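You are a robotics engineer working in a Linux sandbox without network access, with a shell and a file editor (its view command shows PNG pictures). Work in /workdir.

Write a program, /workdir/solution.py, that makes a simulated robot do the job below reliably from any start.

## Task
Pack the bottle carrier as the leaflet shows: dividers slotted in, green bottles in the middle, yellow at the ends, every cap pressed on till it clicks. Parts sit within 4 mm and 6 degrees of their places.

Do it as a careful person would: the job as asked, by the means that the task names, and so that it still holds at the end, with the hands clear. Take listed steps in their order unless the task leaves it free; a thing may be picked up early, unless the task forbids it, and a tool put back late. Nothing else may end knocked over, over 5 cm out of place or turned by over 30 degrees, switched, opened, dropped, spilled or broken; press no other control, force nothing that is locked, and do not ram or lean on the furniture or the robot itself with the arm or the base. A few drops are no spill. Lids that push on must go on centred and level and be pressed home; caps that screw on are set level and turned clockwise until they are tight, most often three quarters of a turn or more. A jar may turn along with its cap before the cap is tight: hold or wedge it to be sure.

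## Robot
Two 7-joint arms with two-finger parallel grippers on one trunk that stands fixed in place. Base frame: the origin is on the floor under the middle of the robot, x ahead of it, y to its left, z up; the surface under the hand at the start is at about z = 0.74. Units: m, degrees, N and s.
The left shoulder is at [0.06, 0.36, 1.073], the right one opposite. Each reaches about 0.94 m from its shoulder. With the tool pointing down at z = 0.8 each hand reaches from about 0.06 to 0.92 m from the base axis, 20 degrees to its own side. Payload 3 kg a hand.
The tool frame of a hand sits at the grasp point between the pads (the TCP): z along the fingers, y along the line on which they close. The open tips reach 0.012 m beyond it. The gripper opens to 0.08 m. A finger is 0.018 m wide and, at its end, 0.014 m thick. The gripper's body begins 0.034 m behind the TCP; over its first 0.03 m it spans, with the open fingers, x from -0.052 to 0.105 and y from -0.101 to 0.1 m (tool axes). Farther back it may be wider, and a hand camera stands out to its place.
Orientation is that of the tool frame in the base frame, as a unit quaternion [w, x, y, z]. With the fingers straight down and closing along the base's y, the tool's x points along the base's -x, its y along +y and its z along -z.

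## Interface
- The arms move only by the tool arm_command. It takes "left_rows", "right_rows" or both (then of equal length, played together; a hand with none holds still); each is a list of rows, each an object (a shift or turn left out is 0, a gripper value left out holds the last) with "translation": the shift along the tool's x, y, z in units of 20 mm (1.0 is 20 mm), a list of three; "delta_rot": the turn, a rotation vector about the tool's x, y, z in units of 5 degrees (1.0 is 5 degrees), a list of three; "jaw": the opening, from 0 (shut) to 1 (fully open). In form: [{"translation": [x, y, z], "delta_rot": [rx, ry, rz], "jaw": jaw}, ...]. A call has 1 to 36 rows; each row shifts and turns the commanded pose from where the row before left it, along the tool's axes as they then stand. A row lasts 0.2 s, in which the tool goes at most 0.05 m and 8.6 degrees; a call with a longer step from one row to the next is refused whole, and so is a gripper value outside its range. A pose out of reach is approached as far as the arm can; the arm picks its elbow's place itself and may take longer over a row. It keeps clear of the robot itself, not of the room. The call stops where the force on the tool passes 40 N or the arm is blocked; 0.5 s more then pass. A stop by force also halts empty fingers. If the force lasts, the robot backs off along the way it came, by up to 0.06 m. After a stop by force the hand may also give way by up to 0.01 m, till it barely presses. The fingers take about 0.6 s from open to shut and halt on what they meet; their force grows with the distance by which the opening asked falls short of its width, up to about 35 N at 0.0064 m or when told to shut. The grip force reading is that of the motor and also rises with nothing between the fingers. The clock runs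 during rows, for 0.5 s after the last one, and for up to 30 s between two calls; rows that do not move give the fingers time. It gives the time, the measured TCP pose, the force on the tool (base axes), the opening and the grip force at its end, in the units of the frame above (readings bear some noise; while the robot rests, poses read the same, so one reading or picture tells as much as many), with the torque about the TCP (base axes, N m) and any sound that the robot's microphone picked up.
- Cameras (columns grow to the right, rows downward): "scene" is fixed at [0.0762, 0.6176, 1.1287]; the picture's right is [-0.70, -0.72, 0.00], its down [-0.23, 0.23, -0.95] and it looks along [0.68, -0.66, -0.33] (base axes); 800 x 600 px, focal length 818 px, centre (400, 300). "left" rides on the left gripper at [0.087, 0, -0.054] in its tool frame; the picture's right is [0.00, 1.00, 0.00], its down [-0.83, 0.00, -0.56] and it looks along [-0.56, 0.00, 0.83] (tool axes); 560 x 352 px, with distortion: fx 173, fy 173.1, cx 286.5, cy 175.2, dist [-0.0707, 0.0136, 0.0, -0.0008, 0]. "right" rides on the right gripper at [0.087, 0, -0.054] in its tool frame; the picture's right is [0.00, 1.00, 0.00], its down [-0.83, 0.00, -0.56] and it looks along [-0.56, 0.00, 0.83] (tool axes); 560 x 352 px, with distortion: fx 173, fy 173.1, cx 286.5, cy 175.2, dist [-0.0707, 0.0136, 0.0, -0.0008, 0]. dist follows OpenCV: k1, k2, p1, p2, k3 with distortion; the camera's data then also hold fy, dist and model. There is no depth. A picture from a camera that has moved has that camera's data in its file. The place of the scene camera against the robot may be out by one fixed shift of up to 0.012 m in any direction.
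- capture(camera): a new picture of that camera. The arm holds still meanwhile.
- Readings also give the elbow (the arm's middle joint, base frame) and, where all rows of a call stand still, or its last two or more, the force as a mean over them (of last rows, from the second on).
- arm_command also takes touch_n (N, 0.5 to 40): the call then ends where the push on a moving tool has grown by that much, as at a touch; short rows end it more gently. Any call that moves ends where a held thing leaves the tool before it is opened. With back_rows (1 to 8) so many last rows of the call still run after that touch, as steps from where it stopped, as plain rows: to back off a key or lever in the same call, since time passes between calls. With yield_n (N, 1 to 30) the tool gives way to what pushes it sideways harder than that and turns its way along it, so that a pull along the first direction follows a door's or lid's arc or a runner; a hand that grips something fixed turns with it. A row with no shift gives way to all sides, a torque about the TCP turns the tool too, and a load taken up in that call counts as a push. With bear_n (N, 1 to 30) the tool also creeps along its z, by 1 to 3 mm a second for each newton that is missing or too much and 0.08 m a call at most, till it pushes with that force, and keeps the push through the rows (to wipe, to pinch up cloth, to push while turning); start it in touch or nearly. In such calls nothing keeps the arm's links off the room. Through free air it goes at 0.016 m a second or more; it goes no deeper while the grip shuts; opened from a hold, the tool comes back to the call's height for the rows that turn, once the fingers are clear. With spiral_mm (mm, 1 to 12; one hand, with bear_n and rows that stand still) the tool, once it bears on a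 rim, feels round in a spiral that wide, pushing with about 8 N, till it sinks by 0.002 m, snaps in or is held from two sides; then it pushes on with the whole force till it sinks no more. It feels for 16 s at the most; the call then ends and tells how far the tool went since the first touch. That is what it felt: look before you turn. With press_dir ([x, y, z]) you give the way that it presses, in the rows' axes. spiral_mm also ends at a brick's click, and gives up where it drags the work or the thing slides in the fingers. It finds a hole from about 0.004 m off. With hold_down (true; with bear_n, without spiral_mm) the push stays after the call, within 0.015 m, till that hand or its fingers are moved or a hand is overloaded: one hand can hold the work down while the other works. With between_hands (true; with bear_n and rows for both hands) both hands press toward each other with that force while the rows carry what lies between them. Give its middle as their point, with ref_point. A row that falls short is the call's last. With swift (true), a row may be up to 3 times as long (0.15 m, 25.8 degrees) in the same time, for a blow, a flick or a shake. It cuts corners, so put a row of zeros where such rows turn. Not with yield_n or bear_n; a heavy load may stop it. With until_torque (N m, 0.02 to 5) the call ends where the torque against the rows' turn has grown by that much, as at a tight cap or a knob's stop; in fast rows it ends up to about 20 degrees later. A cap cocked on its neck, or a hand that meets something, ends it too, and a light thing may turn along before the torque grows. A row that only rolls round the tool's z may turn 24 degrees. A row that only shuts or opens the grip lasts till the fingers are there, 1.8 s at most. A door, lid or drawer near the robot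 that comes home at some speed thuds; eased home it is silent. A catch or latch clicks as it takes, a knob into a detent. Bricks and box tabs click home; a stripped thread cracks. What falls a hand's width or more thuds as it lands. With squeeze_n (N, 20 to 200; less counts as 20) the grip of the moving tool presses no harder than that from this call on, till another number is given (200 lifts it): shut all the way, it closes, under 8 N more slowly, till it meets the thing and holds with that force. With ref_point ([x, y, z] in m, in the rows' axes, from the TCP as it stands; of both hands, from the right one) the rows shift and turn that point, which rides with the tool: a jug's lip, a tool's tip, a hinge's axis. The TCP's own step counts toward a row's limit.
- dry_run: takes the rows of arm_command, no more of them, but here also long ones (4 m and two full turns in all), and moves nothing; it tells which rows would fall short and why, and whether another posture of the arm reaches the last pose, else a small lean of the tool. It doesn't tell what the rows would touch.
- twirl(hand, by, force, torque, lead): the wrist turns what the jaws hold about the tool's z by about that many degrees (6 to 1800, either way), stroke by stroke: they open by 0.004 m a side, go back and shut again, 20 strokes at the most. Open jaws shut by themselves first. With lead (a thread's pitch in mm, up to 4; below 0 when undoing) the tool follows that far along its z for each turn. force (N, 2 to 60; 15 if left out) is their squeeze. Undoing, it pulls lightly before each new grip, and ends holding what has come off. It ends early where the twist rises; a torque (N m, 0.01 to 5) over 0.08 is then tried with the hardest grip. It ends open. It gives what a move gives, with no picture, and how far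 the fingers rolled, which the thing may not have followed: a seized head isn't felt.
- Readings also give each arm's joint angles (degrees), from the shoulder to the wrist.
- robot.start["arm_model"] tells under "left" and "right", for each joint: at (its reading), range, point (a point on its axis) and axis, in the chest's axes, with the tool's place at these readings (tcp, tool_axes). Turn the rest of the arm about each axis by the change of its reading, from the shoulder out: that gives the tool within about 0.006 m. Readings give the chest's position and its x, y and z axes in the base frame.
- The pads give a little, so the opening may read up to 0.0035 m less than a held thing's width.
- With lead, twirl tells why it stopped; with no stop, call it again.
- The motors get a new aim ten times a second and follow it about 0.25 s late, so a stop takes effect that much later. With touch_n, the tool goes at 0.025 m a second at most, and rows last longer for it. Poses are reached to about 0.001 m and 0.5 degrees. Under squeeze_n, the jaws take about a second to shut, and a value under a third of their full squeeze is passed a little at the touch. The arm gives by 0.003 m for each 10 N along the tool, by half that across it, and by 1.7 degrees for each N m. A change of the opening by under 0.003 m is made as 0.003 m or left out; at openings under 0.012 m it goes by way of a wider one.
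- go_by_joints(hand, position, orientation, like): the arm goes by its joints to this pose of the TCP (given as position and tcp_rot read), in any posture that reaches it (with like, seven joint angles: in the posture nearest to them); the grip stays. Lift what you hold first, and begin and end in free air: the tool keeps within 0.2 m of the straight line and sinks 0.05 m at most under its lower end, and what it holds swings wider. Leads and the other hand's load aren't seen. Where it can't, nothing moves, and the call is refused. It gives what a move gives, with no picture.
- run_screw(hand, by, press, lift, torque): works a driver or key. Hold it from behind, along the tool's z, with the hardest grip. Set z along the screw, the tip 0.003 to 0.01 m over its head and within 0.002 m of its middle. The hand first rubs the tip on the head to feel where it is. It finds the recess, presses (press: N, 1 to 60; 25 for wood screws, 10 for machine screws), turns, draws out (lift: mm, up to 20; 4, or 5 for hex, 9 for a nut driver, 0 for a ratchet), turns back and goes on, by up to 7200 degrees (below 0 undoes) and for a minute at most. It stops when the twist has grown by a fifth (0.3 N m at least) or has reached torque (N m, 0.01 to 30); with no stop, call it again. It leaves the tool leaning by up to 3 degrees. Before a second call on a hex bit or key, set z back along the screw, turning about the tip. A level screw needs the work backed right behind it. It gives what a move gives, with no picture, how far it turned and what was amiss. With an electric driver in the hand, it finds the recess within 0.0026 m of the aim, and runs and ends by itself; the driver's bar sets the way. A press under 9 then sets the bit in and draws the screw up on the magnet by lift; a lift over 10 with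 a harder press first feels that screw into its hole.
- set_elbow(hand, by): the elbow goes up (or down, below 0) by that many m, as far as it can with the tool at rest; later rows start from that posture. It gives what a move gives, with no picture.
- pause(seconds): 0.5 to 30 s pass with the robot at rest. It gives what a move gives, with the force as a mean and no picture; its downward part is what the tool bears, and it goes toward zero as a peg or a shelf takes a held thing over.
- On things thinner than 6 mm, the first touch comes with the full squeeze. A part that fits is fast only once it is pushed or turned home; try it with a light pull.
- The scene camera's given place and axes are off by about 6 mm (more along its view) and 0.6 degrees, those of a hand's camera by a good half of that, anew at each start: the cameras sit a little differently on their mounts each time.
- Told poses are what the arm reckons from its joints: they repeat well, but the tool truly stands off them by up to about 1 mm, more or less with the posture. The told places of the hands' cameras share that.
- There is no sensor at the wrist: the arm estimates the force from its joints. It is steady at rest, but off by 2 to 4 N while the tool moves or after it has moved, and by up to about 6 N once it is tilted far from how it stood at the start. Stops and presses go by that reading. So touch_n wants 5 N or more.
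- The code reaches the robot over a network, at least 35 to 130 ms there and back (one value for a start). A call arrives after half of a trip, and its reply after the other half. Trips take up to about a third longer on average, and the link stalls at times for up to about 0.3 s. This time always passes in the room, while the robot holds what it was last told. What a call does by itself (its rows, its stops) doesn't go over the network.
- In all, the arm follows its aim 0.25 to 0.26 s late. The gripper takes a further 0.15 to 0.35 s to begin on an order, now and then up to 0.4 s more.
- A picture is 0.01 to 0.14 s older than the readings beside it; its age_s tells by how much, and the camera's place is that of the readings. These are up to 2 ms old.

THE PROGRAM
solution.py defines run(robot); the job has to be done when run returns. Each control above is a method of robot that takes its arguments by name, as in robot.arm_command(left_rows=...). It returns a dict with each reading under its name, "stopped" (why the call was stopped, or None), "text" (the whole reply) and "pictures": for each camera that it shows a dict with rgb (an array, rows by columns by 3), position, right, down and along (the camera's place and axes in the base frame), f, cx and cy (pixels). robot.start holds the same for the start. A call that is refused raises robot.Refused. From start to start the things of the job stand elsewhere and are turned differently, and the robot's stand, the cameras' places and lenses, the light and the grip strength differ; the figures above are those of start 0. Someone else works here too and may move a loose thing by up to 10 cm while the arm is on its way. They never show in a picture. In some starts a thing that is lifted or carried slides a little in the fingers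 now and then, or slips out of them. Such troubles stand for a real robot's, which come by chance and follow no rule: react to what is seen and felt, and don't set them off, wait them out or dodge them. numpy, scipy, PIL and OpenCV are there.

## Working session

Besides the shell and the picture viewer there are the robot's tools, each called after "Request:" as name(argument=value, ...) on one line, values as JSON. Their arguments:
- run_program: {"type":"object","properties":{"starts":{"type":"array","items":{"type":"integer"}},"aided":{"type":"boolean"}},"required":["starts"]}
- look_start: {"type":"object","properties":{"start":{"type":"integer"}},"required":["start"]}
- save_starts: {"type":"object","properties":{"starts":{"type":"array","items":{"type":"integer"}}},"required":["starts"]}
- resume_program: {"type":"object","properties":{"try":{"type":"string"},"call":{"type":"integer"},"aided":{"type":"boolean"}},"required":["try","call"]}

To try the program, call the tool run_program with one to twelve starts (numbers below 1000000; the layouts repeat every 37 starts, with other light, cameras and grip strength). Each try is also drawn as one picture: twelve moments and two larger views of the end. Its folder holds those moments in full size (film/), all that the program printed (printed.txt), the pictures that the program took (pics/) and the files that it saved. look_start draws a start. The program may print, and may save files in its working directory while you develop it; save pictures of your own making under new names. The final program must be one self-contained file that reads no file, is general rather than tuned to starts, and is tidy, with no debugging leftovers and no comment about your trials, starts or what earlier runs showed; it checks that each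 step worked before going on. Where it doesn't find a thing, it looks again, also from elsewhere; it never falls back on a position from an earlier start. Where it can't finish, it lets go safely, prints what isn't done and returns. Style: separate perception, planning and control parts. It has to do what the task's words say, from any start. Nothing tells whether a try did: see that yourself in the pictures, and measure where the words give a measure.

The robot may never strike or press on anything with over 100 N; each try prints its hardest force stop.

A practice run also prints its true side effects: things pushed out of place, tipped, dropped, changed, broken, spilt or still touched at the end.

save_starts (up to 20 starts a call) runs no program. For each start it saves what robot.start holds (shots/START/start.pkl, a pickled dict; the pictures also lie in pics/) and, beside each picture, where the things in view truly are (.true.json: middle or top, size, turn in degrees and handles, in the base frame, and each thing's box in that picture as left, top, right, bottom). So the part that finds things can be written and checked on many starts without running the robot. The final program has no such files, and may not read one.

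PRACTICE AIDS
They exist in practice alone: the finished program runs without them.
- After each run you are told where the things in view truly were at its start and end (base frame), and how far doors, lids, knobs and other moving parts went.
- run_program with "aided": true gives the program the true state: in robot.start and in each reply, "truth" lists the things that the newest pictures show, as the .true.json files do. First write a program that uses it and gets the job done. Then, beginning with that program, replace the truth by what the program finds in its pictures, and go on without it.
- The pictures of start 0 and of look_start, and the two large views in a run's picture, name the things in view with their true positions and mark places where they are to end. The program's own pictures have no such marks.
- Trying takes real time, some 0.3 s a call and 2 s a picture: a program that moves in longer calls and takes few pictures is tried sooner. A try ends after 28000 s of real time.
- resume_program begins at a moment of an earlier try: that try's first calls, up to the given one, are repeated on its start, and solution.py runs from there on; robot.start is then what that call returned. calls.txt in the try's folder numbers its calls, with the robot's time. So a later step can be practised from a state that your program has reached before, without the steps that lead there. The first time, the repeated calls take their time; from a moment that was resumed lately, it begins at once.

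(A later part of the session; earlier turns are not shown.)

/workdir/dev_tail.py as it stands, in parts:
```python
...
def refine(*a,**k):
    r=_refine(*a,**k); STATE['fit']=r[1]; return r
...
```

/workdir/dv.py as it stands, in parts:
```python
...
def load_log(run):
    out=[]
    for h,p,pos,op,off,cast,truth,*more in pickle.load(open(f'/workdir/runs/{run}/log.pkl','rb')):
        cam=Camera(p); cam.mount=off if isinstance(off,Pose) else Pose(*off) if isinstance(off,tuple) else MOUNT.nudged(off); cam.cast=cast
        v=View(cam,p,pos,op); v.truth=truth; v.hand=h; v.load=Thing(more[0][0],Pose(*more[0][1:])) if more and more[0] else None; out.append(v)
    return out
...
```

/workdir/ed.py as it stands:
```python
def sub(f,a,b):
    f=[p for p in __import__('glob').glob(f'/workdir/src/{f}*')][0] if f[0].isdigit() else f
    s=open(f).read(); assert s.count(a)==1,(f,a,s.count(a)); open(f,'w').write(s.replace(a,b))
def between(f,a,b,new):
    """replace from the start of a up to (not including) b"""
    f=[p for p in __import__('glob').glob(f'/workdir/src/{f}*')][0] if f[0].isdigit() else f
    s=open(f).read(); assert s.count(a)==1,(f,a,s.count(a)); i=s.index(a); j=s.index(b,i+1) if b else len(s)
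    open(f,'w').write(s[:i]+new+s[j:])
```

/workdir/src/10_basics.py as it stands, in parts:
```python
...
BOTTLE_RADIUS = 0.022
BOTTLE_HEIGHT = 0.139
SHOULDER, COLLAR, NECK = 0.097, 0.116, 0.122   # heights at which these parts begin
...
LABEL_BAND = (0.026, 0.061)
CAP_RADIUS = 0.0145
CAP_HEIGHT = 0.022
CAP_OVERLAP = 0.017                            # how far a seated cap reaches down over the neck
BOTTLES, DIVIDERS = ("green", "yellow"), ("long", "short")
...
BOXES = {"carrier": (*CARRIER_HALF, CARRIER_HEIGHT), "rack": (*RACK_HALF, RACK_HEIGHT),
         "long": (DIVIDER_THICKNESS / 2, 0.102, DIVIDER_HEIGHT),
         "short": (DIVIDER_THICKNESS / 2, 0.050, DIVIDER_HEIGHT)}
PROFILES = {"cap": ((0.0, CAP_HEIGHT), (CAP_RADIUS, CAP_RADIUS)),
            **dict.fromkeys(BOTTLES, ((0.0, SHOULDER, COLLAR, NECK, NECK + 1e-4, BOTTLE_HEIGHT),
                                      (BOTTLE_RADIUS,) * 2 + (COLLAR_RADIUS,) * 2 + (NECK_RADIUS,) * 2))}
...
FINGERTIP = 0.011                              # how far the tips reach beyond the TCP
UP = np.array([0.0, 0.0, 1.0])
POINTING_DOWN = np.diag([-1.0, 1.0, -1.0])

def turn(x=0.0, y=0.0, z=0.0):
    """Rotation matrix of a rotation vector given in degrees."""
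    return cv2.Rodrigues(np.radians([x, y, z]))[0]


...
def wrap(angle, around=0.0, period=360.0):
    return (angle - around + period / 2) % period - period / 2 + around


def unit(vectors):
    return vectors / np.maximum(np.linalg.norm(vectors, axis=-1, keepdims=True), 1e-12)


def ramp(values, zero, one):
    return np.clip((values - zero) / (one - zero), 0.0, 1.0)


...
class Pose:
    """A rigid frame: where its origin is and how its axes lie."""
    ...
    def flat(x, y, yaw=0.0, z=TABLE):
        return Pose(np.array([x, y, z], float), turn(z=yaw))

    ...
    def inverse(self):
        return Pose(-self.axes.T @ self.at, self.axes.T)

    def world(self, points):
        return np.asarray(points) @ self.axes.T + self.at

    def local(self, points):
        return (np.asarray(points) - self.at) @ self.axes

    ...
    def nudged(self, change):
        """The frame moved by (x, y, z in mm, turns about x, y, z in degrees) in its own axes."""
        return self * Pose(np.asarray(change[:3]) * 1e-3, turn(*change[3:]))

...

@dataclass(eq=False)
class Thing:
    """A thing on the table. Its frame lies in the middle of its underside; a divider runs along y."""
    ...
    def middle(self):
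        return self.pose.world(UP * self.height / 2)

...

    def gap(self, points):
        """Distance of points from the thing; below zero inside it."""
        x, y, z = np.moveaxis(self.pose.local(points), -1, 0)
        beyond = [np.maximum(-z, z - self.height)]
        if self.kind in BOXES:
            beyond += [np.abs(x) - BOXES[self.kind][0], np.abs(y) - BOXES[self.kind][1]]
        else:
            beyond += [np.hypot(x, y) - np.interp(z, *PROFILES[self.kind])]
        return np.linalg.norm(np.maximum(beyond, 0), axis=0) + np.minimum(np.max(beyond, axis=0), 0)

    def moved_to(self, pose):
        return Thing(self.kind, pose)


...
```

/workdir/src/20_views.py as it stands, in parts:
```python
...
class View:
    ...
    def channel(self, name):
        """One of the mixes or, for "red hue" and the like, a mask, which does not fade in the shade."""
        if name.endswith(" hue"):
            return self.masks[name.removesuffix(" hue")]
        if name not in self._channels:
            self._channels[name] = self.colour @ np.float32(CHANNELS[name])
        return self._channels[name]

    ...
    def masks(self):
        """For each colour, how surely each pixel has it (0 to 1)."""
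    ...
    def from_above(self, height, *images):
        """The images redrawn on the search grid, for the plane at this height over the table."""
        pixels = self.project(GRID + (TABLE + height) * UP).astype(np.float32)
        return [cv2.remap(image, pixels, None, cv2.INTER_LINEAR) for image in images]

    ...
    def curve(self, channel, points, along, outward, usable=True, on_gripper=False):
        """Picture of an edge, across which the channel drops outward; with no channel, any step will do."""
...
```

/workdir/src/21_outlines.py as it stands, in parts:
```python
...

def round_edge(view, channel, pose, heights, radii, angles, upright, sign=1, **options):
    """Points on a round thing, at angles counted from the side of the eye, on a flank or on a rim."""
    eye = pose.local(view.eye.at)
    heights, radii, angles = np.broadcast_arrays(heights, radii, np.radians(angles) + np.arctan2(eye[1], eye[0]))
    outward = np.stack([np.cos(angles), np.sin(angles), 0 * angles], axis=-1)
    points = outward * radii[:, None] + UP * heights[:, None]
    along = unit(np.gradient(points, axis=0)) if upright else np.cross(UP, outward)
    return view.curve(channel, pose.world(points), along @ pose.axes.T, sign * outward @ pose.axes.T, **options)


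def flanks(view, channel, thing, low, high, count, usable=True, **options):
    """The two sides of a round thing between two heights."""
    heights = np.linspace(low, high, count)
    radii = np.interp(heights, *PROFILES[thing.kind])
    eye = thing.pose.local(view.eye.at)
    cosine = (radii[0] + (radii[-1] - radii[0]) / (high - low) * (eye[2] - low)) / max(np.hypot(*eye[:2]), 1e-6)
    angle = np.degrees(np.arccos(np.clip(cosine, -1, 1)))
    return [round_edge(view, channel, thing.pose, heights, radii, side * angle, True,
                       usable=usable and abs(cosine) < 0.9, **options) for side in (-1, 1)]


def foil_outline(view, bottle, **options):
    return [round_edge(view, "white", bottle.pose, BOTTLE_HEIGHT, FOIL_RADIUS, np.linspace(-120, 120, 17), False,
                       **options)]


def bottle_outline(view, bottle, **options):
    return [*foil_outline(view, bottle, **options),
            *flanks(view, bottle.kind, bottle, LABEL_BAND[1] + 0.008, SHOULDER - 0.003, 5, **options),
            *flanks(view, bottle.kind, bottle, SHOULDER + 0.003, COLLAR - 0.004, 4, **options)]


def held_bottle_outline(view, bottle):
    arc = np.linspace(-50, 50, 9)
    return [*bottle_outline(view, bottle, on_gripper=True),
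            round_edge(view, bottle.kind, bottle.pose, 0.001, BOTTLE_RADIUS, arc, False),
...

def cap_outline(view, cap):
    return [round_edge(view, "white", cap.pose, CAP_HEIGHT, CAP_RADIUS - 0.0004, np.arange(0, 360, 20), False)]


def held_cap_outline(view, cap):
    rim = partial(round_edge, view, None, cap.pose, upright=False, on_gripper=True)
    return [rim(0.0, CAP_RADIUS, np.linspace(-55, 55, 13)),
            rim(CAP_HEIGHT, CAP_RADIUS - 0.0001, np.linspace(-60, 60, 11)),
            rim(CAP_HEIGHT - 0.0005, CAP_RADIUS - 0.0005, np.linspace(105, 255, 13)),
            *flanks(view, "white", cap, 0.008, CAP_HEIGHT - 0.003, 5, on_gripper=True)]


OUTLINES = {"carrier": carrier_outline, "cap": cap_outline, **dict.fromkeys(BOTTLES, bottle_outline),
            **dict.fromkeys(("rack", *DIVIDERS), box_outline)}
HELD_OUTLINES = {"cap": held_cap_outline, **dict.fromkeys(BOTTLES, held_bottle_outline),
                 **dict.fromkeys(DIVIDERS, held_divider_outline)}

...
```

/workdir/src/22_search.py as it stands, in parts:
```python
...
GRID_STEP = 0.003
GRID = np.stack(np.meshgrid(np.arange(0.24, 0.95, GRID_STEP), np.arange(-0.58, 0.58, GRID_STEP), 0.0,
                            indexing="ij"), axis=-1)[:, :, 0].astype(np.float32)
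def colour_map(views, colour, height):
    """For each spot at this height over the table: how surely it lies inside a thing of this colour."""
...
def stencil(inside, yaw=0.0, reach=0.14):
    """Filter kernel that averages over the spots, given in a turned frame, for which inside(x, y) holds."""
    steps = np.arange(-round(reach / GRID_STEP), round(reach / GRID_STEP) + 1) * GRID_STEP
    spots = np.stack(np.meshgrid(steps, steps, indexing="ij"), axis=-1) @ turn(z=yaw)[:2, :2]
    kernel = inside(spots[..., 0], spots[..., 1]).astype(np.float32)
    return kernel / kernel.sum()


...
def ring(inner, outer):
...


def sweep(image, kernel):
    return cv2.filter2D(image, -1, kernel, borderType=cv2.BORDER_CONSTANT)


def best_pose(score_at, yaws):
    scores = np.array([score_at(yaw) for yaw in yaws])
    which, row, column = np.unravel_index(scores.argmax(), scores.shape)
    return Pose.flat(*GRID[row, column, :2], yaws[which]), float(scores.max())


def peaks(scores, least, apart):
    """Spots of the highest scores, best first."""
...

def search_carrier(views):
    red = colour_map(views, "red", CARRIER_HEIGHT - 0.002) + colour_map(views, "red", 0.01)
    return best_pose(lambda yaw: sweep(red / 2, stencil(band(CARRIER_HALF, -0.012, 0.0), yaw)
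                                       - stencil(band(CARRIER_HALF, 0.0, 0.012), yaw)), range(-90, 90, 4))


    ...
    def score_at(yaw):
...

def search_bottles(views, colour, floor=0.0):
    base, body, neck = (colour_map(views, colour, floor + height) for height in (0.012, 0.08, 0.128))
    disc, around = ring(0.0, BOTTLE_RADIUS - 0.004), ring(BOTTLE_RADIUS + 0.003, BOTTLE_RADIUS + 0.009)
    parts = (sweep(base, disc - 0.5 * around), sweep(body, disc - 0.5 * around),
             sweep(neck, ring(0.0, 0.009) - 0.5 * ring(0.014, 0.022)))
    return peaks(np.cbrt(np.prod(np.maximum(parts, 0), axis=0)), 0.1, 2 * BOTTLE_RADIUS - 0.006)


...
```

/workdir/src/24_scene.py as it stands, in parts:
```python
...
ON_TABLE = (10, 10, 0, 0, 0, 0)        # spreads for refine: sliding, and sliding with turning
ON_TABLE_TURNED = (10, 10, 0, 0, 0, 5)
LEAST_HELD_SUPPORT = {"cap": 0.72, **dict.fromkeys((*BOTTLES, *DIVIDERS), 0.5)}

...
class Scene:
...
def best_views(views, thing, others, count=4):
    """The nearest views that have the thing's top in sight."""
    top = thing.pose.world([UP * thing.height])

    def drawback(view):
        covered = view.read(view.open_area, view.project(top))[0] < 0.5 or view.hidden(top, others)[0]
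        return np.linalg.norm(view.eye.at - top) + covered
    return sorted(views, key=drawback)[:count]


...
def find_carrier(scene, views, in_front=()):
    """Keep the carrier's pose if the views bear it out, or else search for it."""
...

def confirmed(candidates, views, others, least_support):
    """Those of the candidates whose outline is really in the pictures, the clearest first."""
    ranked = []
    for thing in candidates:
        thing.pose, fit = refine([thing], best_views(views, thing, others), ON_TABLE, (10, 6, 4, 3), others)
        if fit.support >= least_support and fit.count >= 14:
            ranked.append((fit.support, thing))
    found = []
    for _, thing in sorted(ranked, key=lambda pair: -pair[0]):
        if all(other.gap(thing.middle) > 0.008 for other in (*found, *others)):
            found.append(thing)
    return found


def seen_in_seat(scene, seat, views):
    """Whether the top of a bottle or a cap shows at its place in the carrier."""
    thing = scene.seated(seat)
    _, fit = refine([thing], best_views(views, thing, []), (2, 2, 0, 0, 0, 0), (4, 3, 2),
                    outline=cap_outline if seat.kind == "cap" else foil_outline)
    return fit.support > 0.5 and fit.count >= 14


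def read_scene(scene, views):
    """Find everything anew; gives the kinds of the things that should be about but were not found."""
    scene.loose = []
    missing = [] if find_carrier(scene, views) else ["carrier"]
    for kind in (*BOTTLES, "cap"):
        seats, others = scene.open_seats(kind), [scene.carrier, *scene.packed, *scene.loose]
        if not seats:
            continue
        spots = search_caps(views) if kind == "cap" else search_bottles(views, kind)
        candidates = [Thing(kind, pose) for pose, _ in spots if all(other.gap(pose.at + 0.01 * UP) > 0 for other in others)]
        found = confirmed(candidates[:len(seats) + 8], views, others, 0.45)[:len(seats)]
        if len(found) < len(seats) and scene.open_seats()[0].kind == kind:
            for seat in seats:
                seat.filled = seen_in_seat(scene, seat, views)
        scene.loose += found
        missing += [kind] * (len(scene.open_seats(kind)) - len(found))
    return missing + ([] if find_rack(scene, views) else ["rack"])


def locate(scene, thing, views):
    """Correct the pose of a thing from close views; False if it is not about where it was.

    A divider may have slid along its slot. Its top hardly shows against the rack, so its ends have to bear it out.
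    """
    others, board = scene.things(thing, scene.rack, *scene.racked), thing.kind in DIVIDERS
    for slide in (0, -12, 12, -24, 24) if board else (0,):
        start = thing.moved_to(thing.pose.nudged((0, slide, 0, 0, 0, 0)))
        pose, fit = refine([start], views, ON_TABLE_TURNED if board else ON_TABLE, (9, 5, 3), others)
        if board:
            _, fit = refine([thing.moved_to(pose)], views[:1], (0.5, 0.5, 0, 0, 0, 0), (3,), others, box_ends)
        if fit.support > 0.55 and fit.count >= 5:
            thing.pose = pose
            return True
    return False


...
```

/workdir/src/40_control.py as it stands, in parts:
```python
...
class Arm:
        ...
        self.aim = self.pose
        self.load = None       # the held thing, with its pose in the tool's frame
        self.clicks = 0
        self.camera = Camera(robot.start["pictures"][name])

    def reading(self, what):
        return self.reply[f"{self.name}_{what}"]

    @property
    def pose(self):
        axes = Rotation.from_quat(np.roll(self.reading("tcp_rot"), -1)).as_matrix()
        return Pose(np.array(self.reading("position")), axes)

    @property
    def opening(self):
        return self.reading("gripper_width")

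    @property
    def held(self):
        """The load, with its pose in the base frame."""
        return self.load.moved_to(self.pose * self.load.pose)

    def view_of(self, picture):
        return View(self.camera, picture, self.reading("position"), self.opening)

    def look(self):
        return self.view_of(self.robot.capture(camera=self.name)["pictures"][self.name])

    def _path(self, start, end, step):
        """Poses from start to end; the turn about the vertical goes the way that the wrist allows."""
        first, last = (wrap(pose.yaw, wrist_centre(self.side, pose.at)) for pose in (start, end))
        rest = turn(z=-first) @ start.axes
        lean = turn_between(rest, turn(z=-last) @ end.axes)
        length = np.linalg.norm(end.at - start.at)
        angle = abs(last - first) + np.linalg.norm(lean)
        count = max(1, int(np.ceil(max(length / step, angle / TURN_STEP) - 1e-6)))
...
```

View /workdir/v1.png

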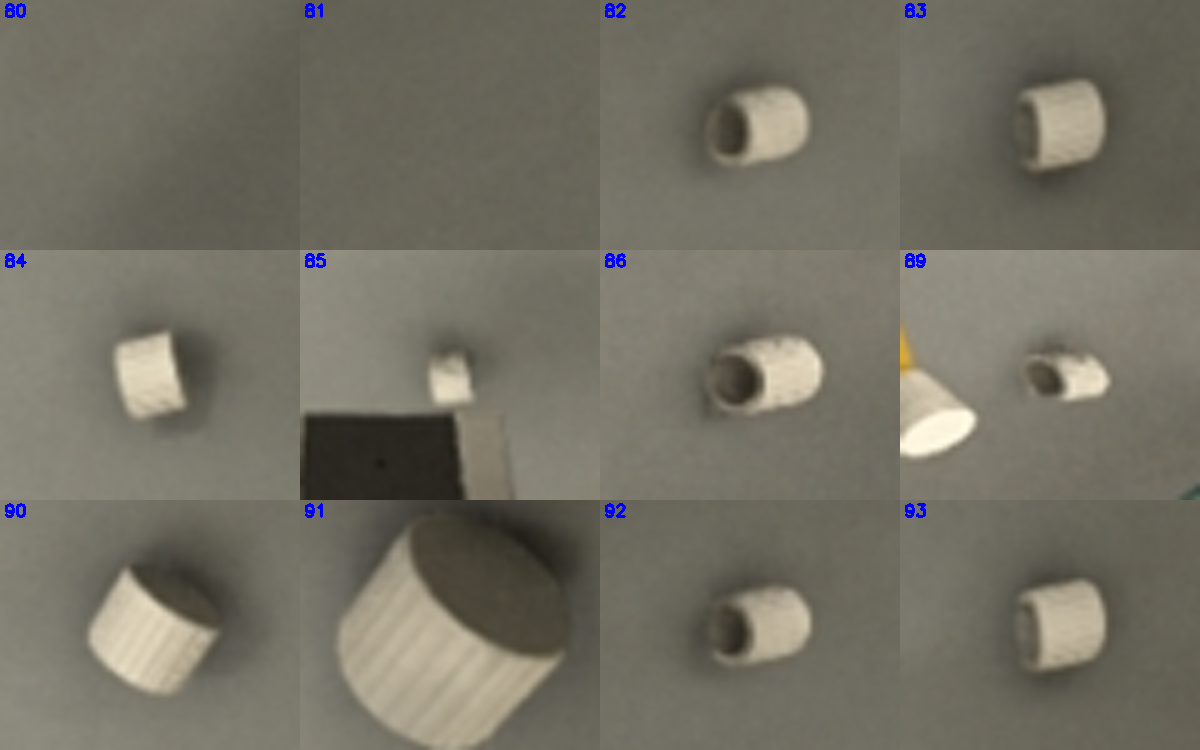

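```bash
cd /workdir && cp -r src src_bak_030 && grep -n "sign=\|sign \*" src/*.py; python - <<'EOF'
from ed import *
# ---- basics
sub('10','''CAP_RADIUS = 0.0145
''','''CAP_RADIUS, CAP_BORE = 0.0145, 0.0108
''')
sub('10','''@dataclass(eq=False)
class Thing:''','''def rest_frame(kind, tipped):
    """The frame of a round thing that is tipped toward x by this angle, against the spot under its middle."""
    (*_, height), (radius, *_) = PROFILES[kind]
    axes = turn(y=tipped)
    return Pose(UP * (radius if tipped == LYING else height / 2) - axes @ UP * height / 2, axes)


@dataclass(eq=False)
class Thing:''')
sub('10','''UP = np.array([0.0, 0.0, 1.0])
''','''STANDING, LYING, UPSIDE_DOWN = 0, 90, 180
UP = np.array([0.0, 0.0, 1.0])
''')
between('10','''    @property
    def radius(self):''','''    def gap(self''','''    @property
    def half_width(self):
        return np.hypot(*BOXES[self.kind][:2]) if self.kind in BOXES else PROFILES[self.kind][1][0]

    @property
    def radius(self):
        """Of the smallest ball round the middle that holds the thing."""
        return np.hypot(self.half_width, self.height / 2)

    @property
    def tipped(self):
        """STANDING, LYING or UPSIDE_DOWN."""
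        return 90 * round(self.pose.tilt / 90)

    @property
    def footing(self):
        """The level frame on which the thing rests, under its middle."""
        return self.pose * rest_frame(self.kind, self.tipped).inverse() if self.tipped else self.pose

''')
# ---- outlines
between('21','''def round_edge(''','''def flanks(''','''def round_edge(view, channel, pose, heights, radii, angles, upright, outward=None, **options):
    """Points on a round thing, at angles counted from the side of the eye, on a flank or on a rim."""
    eye = pose.local(view.eye.at)
    heights, radii, angles = np.broadcast_arrays(heights, radii, np.radians(angles) + np.arctan2(eye[1], eye[0]))
    radial = np.stack([np.cos(angles), np.sin(angles), 0 * angles], axis=-1)
    points = radial * radii[:, None] + UP * heights[:, None]
    along = unit(np.gradient(points, axis=0)) if upright else np.cross(UP, radial)
    outward = radial if outward is None else outward
    return view.curve(channel, pose.world(points), along @ pose.axes.T, outward @ pose.axes.T, **options)


''')
sub('21','''def bottle_outline(view, bottle, **options):
    return [*foil_outline(view, bottle, **options),
            *flanks(view, bottle.kind, bottle, LABEL_BAND[1] + 0.008, SHOULDER - 0.003, 5, **options),
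            *flanks(view, bottle.kind, bottle, SHOULDER + 0.003, COLLAR - 0.004, 4, **options)]
''','''def bottle_outline(view, bottle, **options):
    sides = [*flanks(view, bottle.kind, bottle, LABEL_BAND[1] + 0.008, SHOULDER - 0.003, 5, **options),
             *flanks(view, bottle.kind, bottle, SHOULDER + 0.003, COLLAR - 0.004, 4, **options)]
    if not bottle.tipped:
        return foil_outline(view, bottle, **options) + sides
    label = [round_edge(view, bottle.kind, bottle.pose, height, BOTTLE_RADIUS, np.linspace(-45, 45, 7), False, way * UP)
             for height, way in zip(LABEL_BAND, (1, -1))]
    return sides + label + flanks(view, bottle.kind, bottle, 0.004, LABEL_BAND[0] - 0.004, 4)
''')
between('21','''def cap_outline(''','''def held_cap_outline(''','''def cap_outline(view, cap):
    """The bright face that is on top, and the bore where the open end is in sight."""
    rim, circle = partial(round_edge, view, pose=cap.pose, upright=False), np.arange(0, 360, 20)
    if not cap.tipped:
        return [rim("white", heights=CAP_HEIGHT, radii=CAP_RADIUS - 0.0004, angles=circle)]
    eye = cap.pose.local(view.eye.at)
    bore = rim("dark", heights=0.0, radii=CAP_BORE, angles=circle, usable=unit(eye)[2] < -0.4)
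    if cap.tipped == UPSIDE_DOWN:
        return [bore, rim("white", heights=0.0, radii=CAP_RADIUS, angles=circle)]
    upper_side = np.linspace(-45, 45, 7) + wrap(180 - np.degrees(np.arctan2(eye[1], eye[0]))) / 2
    ends = [rim("white", heights=height, radii=CAP_RADIUS, angles=upper_side, outward=way * UP)
            for height, way in ((0.0, -1), (CAP_HEIGHT, 1))]
    return [bore, *ends, *flanks(view, "white", cap, 0.003, CAP_HEIGHT - 0.003, 4)]


''')
# ---- search
between('22','''def best_pose(''','''def search_carrier(''','''def peaks(score_at, yaws=(0,), least=0.1, apart=0.025):
    """The poses with the highest scores, best first, each with its score."""
    turned = np.array([score_at(yaw) for yaw in yaws])
    scores = turned.max(axis=0)
    while scores.max() > least:
        row, column = np.unravel_index(scores.argmax(), scores.shape)
        yield Pose.flat(*GRID[row, column, :2], yaws[turned[:, row, column].argmax()]), float(scores.max())
        scores[np.linalg.norm(GRID - GRID[row, column], axis=-1) < apart] = 0


def best_pose(score_at, yaws):
    return next(peaks(score_at, yaws, -np.inf))


''')
between('22','''def search_bottles(''',None,'''def search_standing_bottles(views, colour):
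    base, body, neck = (colour_map(views, colour, height) for height in (0.012, 0.08, 0.128))
    disc, around = ring(0.0, BOTTLE_RADIUS - 0.004), ring(BOTTLE_RADIUS + 0.003, BOTTLE_RADIUS + 0.009)
    parts = (sweep(base, disc - 0.5 * around), sweep(body, disc - 0.5 * around),
             sweep(neck, ring(0.0, 0.009) - 0.5 * ring(0.014, 0.022)))
    return peaks(lambda _: np.cbrt(np.prod(np.maximum(parts, 0), axis=0)), apart=2 * BOTTLE_RADIUS - 0.006)


def search_lying_bottles(views, colour):
    body, bottle = colour_map(views, colour, BOTTLE_RADIUS), Thing(colour, rest_frame(colour, LYING))

    def gap(x, y):
        return bottle.gap(np.stack([x, y, 0 * x + BOTTLE_RADIUS], axis=-1))

    def coloured(x, y):
        return (gap(x, y) < -0.003) & (np.digitize(x + BOTTLE_HEIGHT / 2, LABEL_BAND) != 1)

    return peaks(lambda yaw: sweep(body, stencil(coloured, yaw, 0.09)
                                   - stencil(lambda x, y: (gap(x, y) < 0.012) & ~coloured(x, y), yaw, 0.09)),
                 range(0, 360, 10), apart=0.04)


def search_caps(views, tipped):
    """Spots where the top of a cap would be plain, and brighter than what lies round it."""
    height, bright = {STANDING: (CAP_HEIGHT, 0.009), UPSIDE_DOWN: (CAP_HEIGHT, 0.0125), LYING: (0.026, 0.006)}[tipped]
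    headings = [np.array([np.cos(angle), np.sin(angle)]) for angle in np.arange(10) * np.pi / 5]
    inner, outer = ([stencil(lambda x, y: np.hypot(x - radius * dx, y - radius * dy) < 0.0035, reach=0.024)
                     for dx, dy in headings] for radius in (bright, 0.019))
    total = seen = 0.0
    for view in views:
        light, plain, sight = view.from_above(height, view.channel("white"), view.masks["plain"], view.open_area)
        drops = np.sort([1 - sweep(light, out) / (sweep(light, within) + 0.05) for within, out in zip(inner, outer)], 0)
        weight = sweep(plain * sight, ring(0.0, CAP_RADIUS)) ** 4
        total, seen = total + weight * ramp(drops[1:4].mean(axis=0), 0.08, 0.25), seen + weight
    return peaks(lambda _: total / (seen + 0.5))


def search_parts(views, kind, tipped):
    """Footings at which a bottle or a cap may be, the likeliest first."""
    if kind == "cap":
        return [pose for pose, _ in search_caps(views, tipped)]
    return [pose for pose, _ in (search_lying_bottles if tipped else search_standing_bottles)(views, kind)]


''')
EOF
cat > t30.py <<'EOF'
from dv import *
for run,a,b,kind,tipped in (('027_start12',68,76,'cap',180),('027_start12',68,84,'cap',180),('020_start12',82,90,'cap',90),('027_start18',52,60,'green',90),('027_start18',52,68,'green',90)):
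    V=load_log(run)[a:b]; x=[x for x in V[0].truth if x['tilt']>45][0]; c=np.array(x['centre'])
    for tp in ((0,180,90) if kind=='cap' else (0,90)):
        t=time.time()
        P=list(search_caps(V,tp) if kind=='cap' else (search_lying_bottles if tp else search_standing_bottles)(V,kind))
        print(run,b-a,tp,f'{time.time()-t:.1f}s',len(P),[(i,round(s,2),((p.xy-c[:2])*1e3).round(),round(p.yaw)) for i,(p,s) in enumerate(P) if np.linalg.norm(p.xy-c[:2])<0.03],[round(s,2) for p,s in P][:16])
EOF
python t30.py
```

```text
src/21_outlines.py:77:def round_edge(view, channel, pose, heights, radii, angles, upright, sign=1, **options):
src/21_outlines.py:84:    return view.curve(channel, pose.world(points), along @ pose.axes.T, sign * outward @ pose.axes.T, **options)
027_start12 8 0 0.8s 64 [(58, 0.13, array([ -5., -17.]), 0)] [0.92, 0.92, 0.92, 0.92, 0.91, 0.87, 0.8, 0.71, 0.67, 0.66, 0.66, 0.66, 0.65, 0.63, 0.61, 0.6]
027_start12 8 180 0.7s 62 [(23, 0.43, array([-2.,  1.]), 0)] [0.92, 0.92, 0.91, 0.91, 0.86, 0.82, 0.8, 0.71, 0.67, 0.66, 0.66, 0.66, 0.65, 0.63, 0.59, 0.57]
027_start12 8 90 0.7s 71 [(50, 0.2, array([-14., -17.]), 0)] [0.92, 0.92, 0.92, 0.91, 0.89, 0.83, 0.8, 0.7, 0.69, 0.67, 0.67, 0.66, 0.66, 0.65, 0.64, 0.63]
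027_start12 16 0 1.5s 101 [] [0.96, 0.96, 0.96, 0.95, 0.95, 0.94, 0.94, 0.84, 0.84, 0.83, 0.83, 0.83, 0.82, 0.81, 0.79, 0.77]
027_start12 16 180 1.3s 94 [(46, 0.49, array([-2.,  1.]), 0)] [0.93, 0.93, 0.93, 0.91, 0.91, 0.9, 0.9, 0.84, 0.84, 0.84, 0.83, 0.83, 0.82, 0.81, 0.81, 0.79]
027_start12 16 90 1.4s 118 [] [0.95, 0.95, 0.94, 0.93, 0.93, 0.92, 0.86, 0.84, 0.84, 0.84, 0.83, 0.8, 0.8, 0.79, 0.79, 0.76]
020_start12 8 0 0.8s 61 [(1, 0.85, array([-7.,  1.]), 0)] [0.92, 0.85, 0.85, 0.85, 0.8, 0.67, 0.67, 0.66, 0.64, 0.64, 0.64, 0.6, 0.59, 0.59, 0.58, 0.55]
020_start12 8 180 0.7s 53 [(10, 0.6, array([-4.,  1.]), 0)] [0.9, 0.83, 0.8, 0.77, 0.67, 0.67, 0.66, 0.64, 0.64, 0.64, 0.6, 0.59, 0.59, 0.59, 0.55, 0.47]
020_start12 8 90 0.7s 72 [(1, 0.92, array([-10.,  -2.]), 0)] [0.92, 0.92, 0.83, 0.83, 0.8, 0.69, 0.67, 0.67, 0.67, 0.64, 0.63, 0.62, 0.61, 0.6, 0.58, 0.58]
027_start18 8 0 0.2s 8 [] [0.55, 0.51, 0.46, 0.36, 0.22, 0.19, 0.19, 0.14]
027_start18 8 90 0.3s 36 [(2, 0.43, array([14., -7.]), -20)] [0.47, 0.45, 0.43, 0.36, 0.33, 0.31, 0.29, 0.29, 0.28, 0.28, 0.27, 0.26, 0.25, 0.24, 0.24, 0.23]
027_start18 16 0 0.4s 9 [] [0.56, 0.54, 0.52, 0.35, 0.23, 0.18, 0.13, 0.11, 0.11]
027_start18 16 90 0.3s 41 [(1, 0.46, array([14., -7.]), -20)] [0.47, 0.46, 0.44, 0.4, 0.33, 0.32, 0.31, 0.31, 0.31, 0.29, 0.28, 0.28, 0.27, 0.25, 0.25, 0.25]
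```

```bash
cd /workdir && cat > t31.py <<'EOF'
from dv import *
V=load_log('027_start12')[68:76]
num=den=0
for v in V:
    r,g,b,s=v.from_above(0.022,*[v.colour[...,i].copy() for i in range(3)],v.open_area)
    num=num+np.stack([b,g,r],-1)*s[...,None]; den=den+s[...,None]
im=np.clip(num/(den+1e-3)*130,0,255).astype(np.uint8)
im=cv2.resize(im,None,fx=3,fy=3)
for i,(p,s) in enumerate(search_caps(V,180)):
    r,c=(p.xy-GRID[0,0,:2])/GRID_STEP*3+1
    cv2.circle(im,(int(c),int(r)),14,(0,0,255) if s>0.4 else (255,0,0),1)
cv2.imwrite('v1.png',im)
EOF
python t31.py
```

```text
(no output)
```

View /workdir/v1.png

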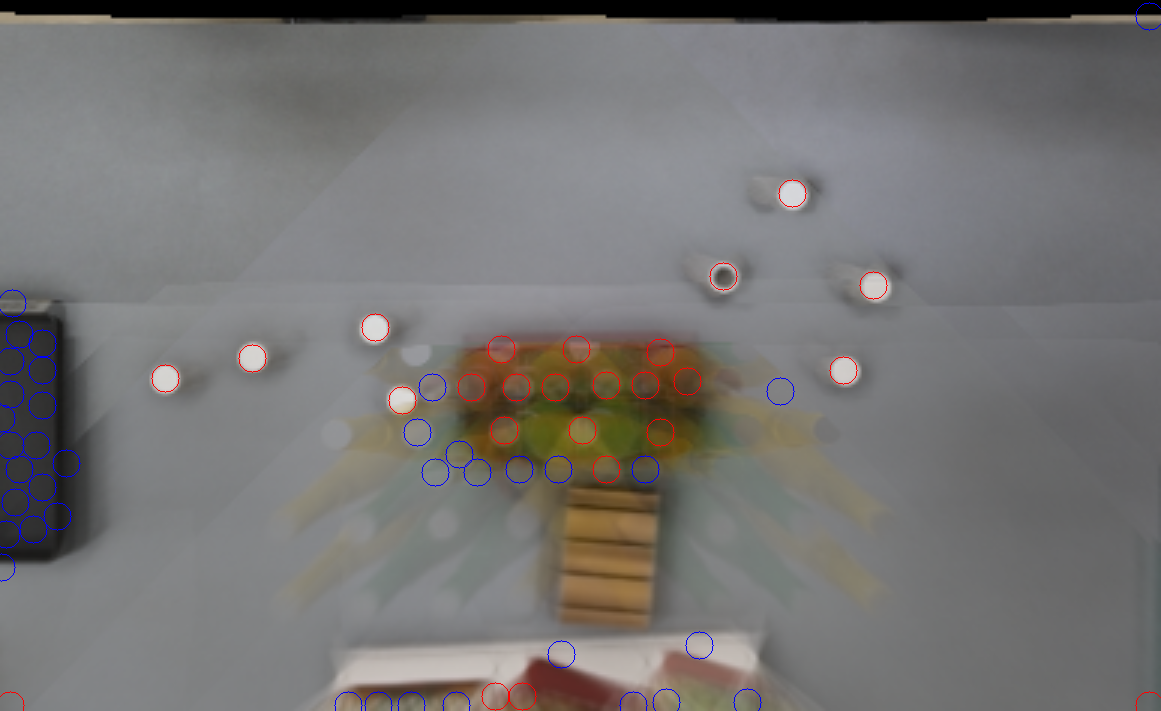

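```bash
cd /workdir && python - <<'EOF'
from ed import *
sub('24','''LEAST_HELD_SUPPORT =''','''ON_ITS_SIDE = (0, 10, 10, 10, 0, 0)
LEAST_SUPPORT = 0.45
SURE_SUPPORT = {"cap": 0.8, **dict.fromkeys(BOTTLES, LEAST_SUPPORT)}
LEAST_HELD_SUPPORT =''')
sub('24','''    top = thing.pose.world([UP * thing.height])
''','''    top = np.array([2 * thing.middle - thing.footing.at])
''')
between('24','''def confirmed(''','''def seen_in_seat(''','''def sightings(views, kind, tipped, others, count):
    """Things that the search suggests and whose outline is really in the pictures, each with its fit."""
    spots = [spot for spot in search_parts(views, kind, tipped)
             if all(other.gap(spot.at + 0.01 * UP) > 0 for other in others)]
    for spot, yaw in product(spots[:count], range(0, 360, 30 if (kind, tipped) == ("cap", LYING) else 360)):
        thing = Thing(kind, spot * Pose.flat(0, 0, yaw, 0) * rest_frame(kind, tipped))
        thing.pose, fit = refine([thing], best_views(views, thing, others),
                                 ON_ITS_SIDE if tipped == LYING else ON_TABLE, (10, 6, 4, 3), others)
        if fit.support >= LEAST_SUPPORT and fit.count >= 14:
            yield thing, fit


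def distinct(seen, others):
    """Of sightings that overlap, the one with the most hits over misses stays; the clearest come first."""
    kept = []
    for thing, fit in sorted(seen, key=lambda pair: pair[1].count * (1 / pair[1].support - 2)):
        if all(other.gap(thing.middle) > 0.008 for other in (*dict(kept), *others)):
            kept.append((thing, fit))
    return kept


def find_parts(views, kind, others, wanted):
    """The loose bottles or caps of a kind. Lying ones are looked for only if too few are seen clearly."""
    seen = distinct([pair for tipped in ((STANDING, UPSIDE_DOWN) if kind == "cap" else (STANDING,))
                     for pair in sightings(views, kind, tipped, others, wanted + 8)], others)
    sure = [thing for thing, fit in seen if fit.support >= SURE_SUPPORT[kind]]
    if len(sure) < wanted:
        seen = distinct([*seen, *sightings(views, kind, LYING, [*others, *sure], 8)], others)
    return [thing for thing, _ in seen[:wanted]]


''')
sub('24','''        spots = search_caps(views) if kind == "cap" else search_bottles(views, kind)
        candidates = [Thing(kind, pose) for pose, _ in spots if all(other.gap(pose.at + 0.01 * UP) > 0 for other in others)]
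        found = confirmed(candidates[:len(seats) + 8], views, others, 0.45)[:len(seats)]
''','''        found = find_parts(views, kind, others, len(seats))
''')
sub('24','''    for slide in (0, -12, 12, -24, 24) if board else (0,):
        start = thing.moved_to(thing.pose.nudged((0, slide, 0, 0, 0, 0)))
        pose, fit = refine([start], views, ON_TABLE_TURNED if board else ON_TABLE, (9, 5, 3), others)
''','''    spread = ON_TABLE_TURNED if board else ON_ITS_SIDE if thing.tipped == LYING else ON_TABLE
    for slide in (0, -12, 12, -24, 24) if board else (0,):
        pose, fit = refine([thing.moved_to(thing.pose.nudged((0, slide, 0, 0, 0, 0)))], views, spread, (9, 5, 3), others)
''')
EOF
cat > t32.py <<'EOF'
from dv import *
def test(run,a,b,kinds,verbose=True):
    V=load_log(run)[a:b]; T=V[0].truth
    S=Scene(); find_carrier(S,V); others=[S.carrier]
    if kinds[0][0]=='cap' and len(kinds)==1:
        for s in S.seats[:12]: s.filled=True
        others+=S.packed
    for kind,n in kinds:
        t=time.time()
        seen=[p for tp in ((0,180,90) if kind=='cap' else (0,90)) for p in sightings(V,kind,tp,others,n+8)]
        for th,f in sorted(seen,key=lambda p:p[1].count*(1/p[1].support-2)):
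            x=min(T,key=lambda x:np.linalg.norm(np.array(x['centre'])-th.middle)); d=np.array(x['centre'])-th.middle
            if x['tilt']>45 and np.linalg.norm(d)<0.03 or th.tipped and f.support>0.55: print('   ',kind,th.tipped,(th.middle*1e3).round(),round(th.pose.yaw),f'sup {f.support:.2f} n {f.count} weak {f.weakest:.2f}',(d*1e3).round(1) if np.linalg.norm(d)<0.03 else '',x['tilt'])
        t=time.time(); F=find_parts(V,kind,others,n); others+=F
        print(run,kind,n,[(t.tipped,(t.middle[:2]*1e3).round()) for t in F],f'{time.time()-t:.1f}s')
if __name__=='__main__':
    test('027_start12',68,76,[('cap',8)])
    test('020_start12',82,90,[('cap',4)])
    test('027_start18',52,60,[('green',3),('yellow',4)])
EOF
python t32.py
```

```text
    cap 180 [517. 143. 751.] 0 sup 1.00 n 84 weak 1.00 [ 1.4 -0.6  0. ] 180
    cap 90 [ 639. -179.  754.] -177 sup 0.61 n 52 weak 0.29  0
    cap 90 [610. 265. 754.] 9 sup 0.59 n 52 weak 0.29 [ 1.2 -0.6 -3.5] 0
    cap 90 [610. 265. 754.] -171 sup 0.59 n 52 weak 0.29 [ 1.1 -0.6 -3.5] 0
    cap 90 [610. 261. 754.] -92 sup 0.59 n 52 weak 0.00 [ 1.2  2.8 -3.5] 0
    cap 90 [ 639. -180.  754.] 2 sup 0.56 n 48 weak 0.29  0
    cap 90 [525. 294. 754.] -149 sup 0.57 n 43 weak 0.14 [ 2.7  0.5 -3.5] 0
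    cap 90 [895. 162. 754.] 105 sup 0.56 n 49 weak 0.14  0
    cap 90 [432. 211. 754.] 162 sup 0.57 n 25 weak 0.29 [ 2.8  1.1 -3.5] 0
027_start12 cap 8 [(180, array([517., 143.])), (0, array([ 639., -180.])), (0, array([ 596., -329.])), (0, array([610., 264.])), (0, array([ 618., -416.])), (0, array([ 568., -207.])), (0, array([527., 295.])), (0, array([434., 212.]))] 3.2s
    cap 90 [735. 381. 754.] 107 sup 0.86 n 84 weak 0.29 [ 1.2  0.9 -0.5] 88
    cap 90 [735. 381. 754.] 104 sup 0.86 n 83 weak 0.14 [ 1.1  1.1 -0.5] 88
    cap 90 [735. 381. 754.] 102 sup 0.85 n 82 weak 0.00 [ 1.   1.3 -0.5] 88
    cap 90 [735. 381. 754.] -71 sup 0.91 n 73 weak 0.43 [ 0.9  1.  -0.5] 88
    cap 90 [735. 380. 754.] -81 sup 0.90 n 71 weak 0.14 [ 0.8  1.7 -0.5] 88
    cap 90 [735. 381. 754.] -78 sup 0.89 n 70 weak 0.14 [ 0.8  1.4 -0.5] 88
    cap 90 [735. 381. 754.] -74 sup 0.89 n 70 weak 0.29 [ 0.9  1.2 -0.5] 88
    cap 0 [732. 382. 751.] 0 sup 0.62 n 42 weak 0.56 [3.7 0.3 3. ] 88
    cap 90 [895. 162. 754.] 107 sup 0.57 n 50 weak 0.00  0
    cap 90 [907. -70. 754.] -125 sup 0.57 n 50 weak 0.14  0
    cap 90 [432. 210. 754.] 156 sup 0.61 n 27 weak 0.29 [ 3.2  1.6 -3.5] 0
    cap 90 [907. -70. 754.] 86 sup 0.56 n 49 weak 0.14  0
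    cap 90 [915. -74. 754.] -117 sup 0.56 n 49 weak 0.29  0
    cap 90 [432. 211. 754.] -23 sup 0.59 n 26 weak 0.29 [ 3.4  1.4 -3.5] 0
    cap 90 [732. 383. 754.] 162 sup 0.48 n 39 weak 0.29 [ 4.3 -1.4 -0.5] 88
    cap 90 [731. 383. 754.] -11 sup 0.48 n 48 weak 0.29 [ 5.  -1.  -0.5] 88
020_start12 cap 4 [(0, array([ 619., -416.])), (0, array([ 639., -180.])), (0, array([526., 295.])), (0, array([432., 212.]))] 2.8s
    green 90 [ 786. -202.  762.] -19 sup 0.81 n 130 weak 0.40 [-2.4  0.7  1. ] 90
027_start18 green 3 [(90, array([ 786., -202.])), (0, array([807., 284.])), (0, array([ 812., -155.]))] 1.9s
027_start18 yellow 4 [(0, array([ 651., -121.])), (0, array([762., 204.])), (0, array([843., 206.])), (0, array([ 840., -257.]))] 0.7s
```

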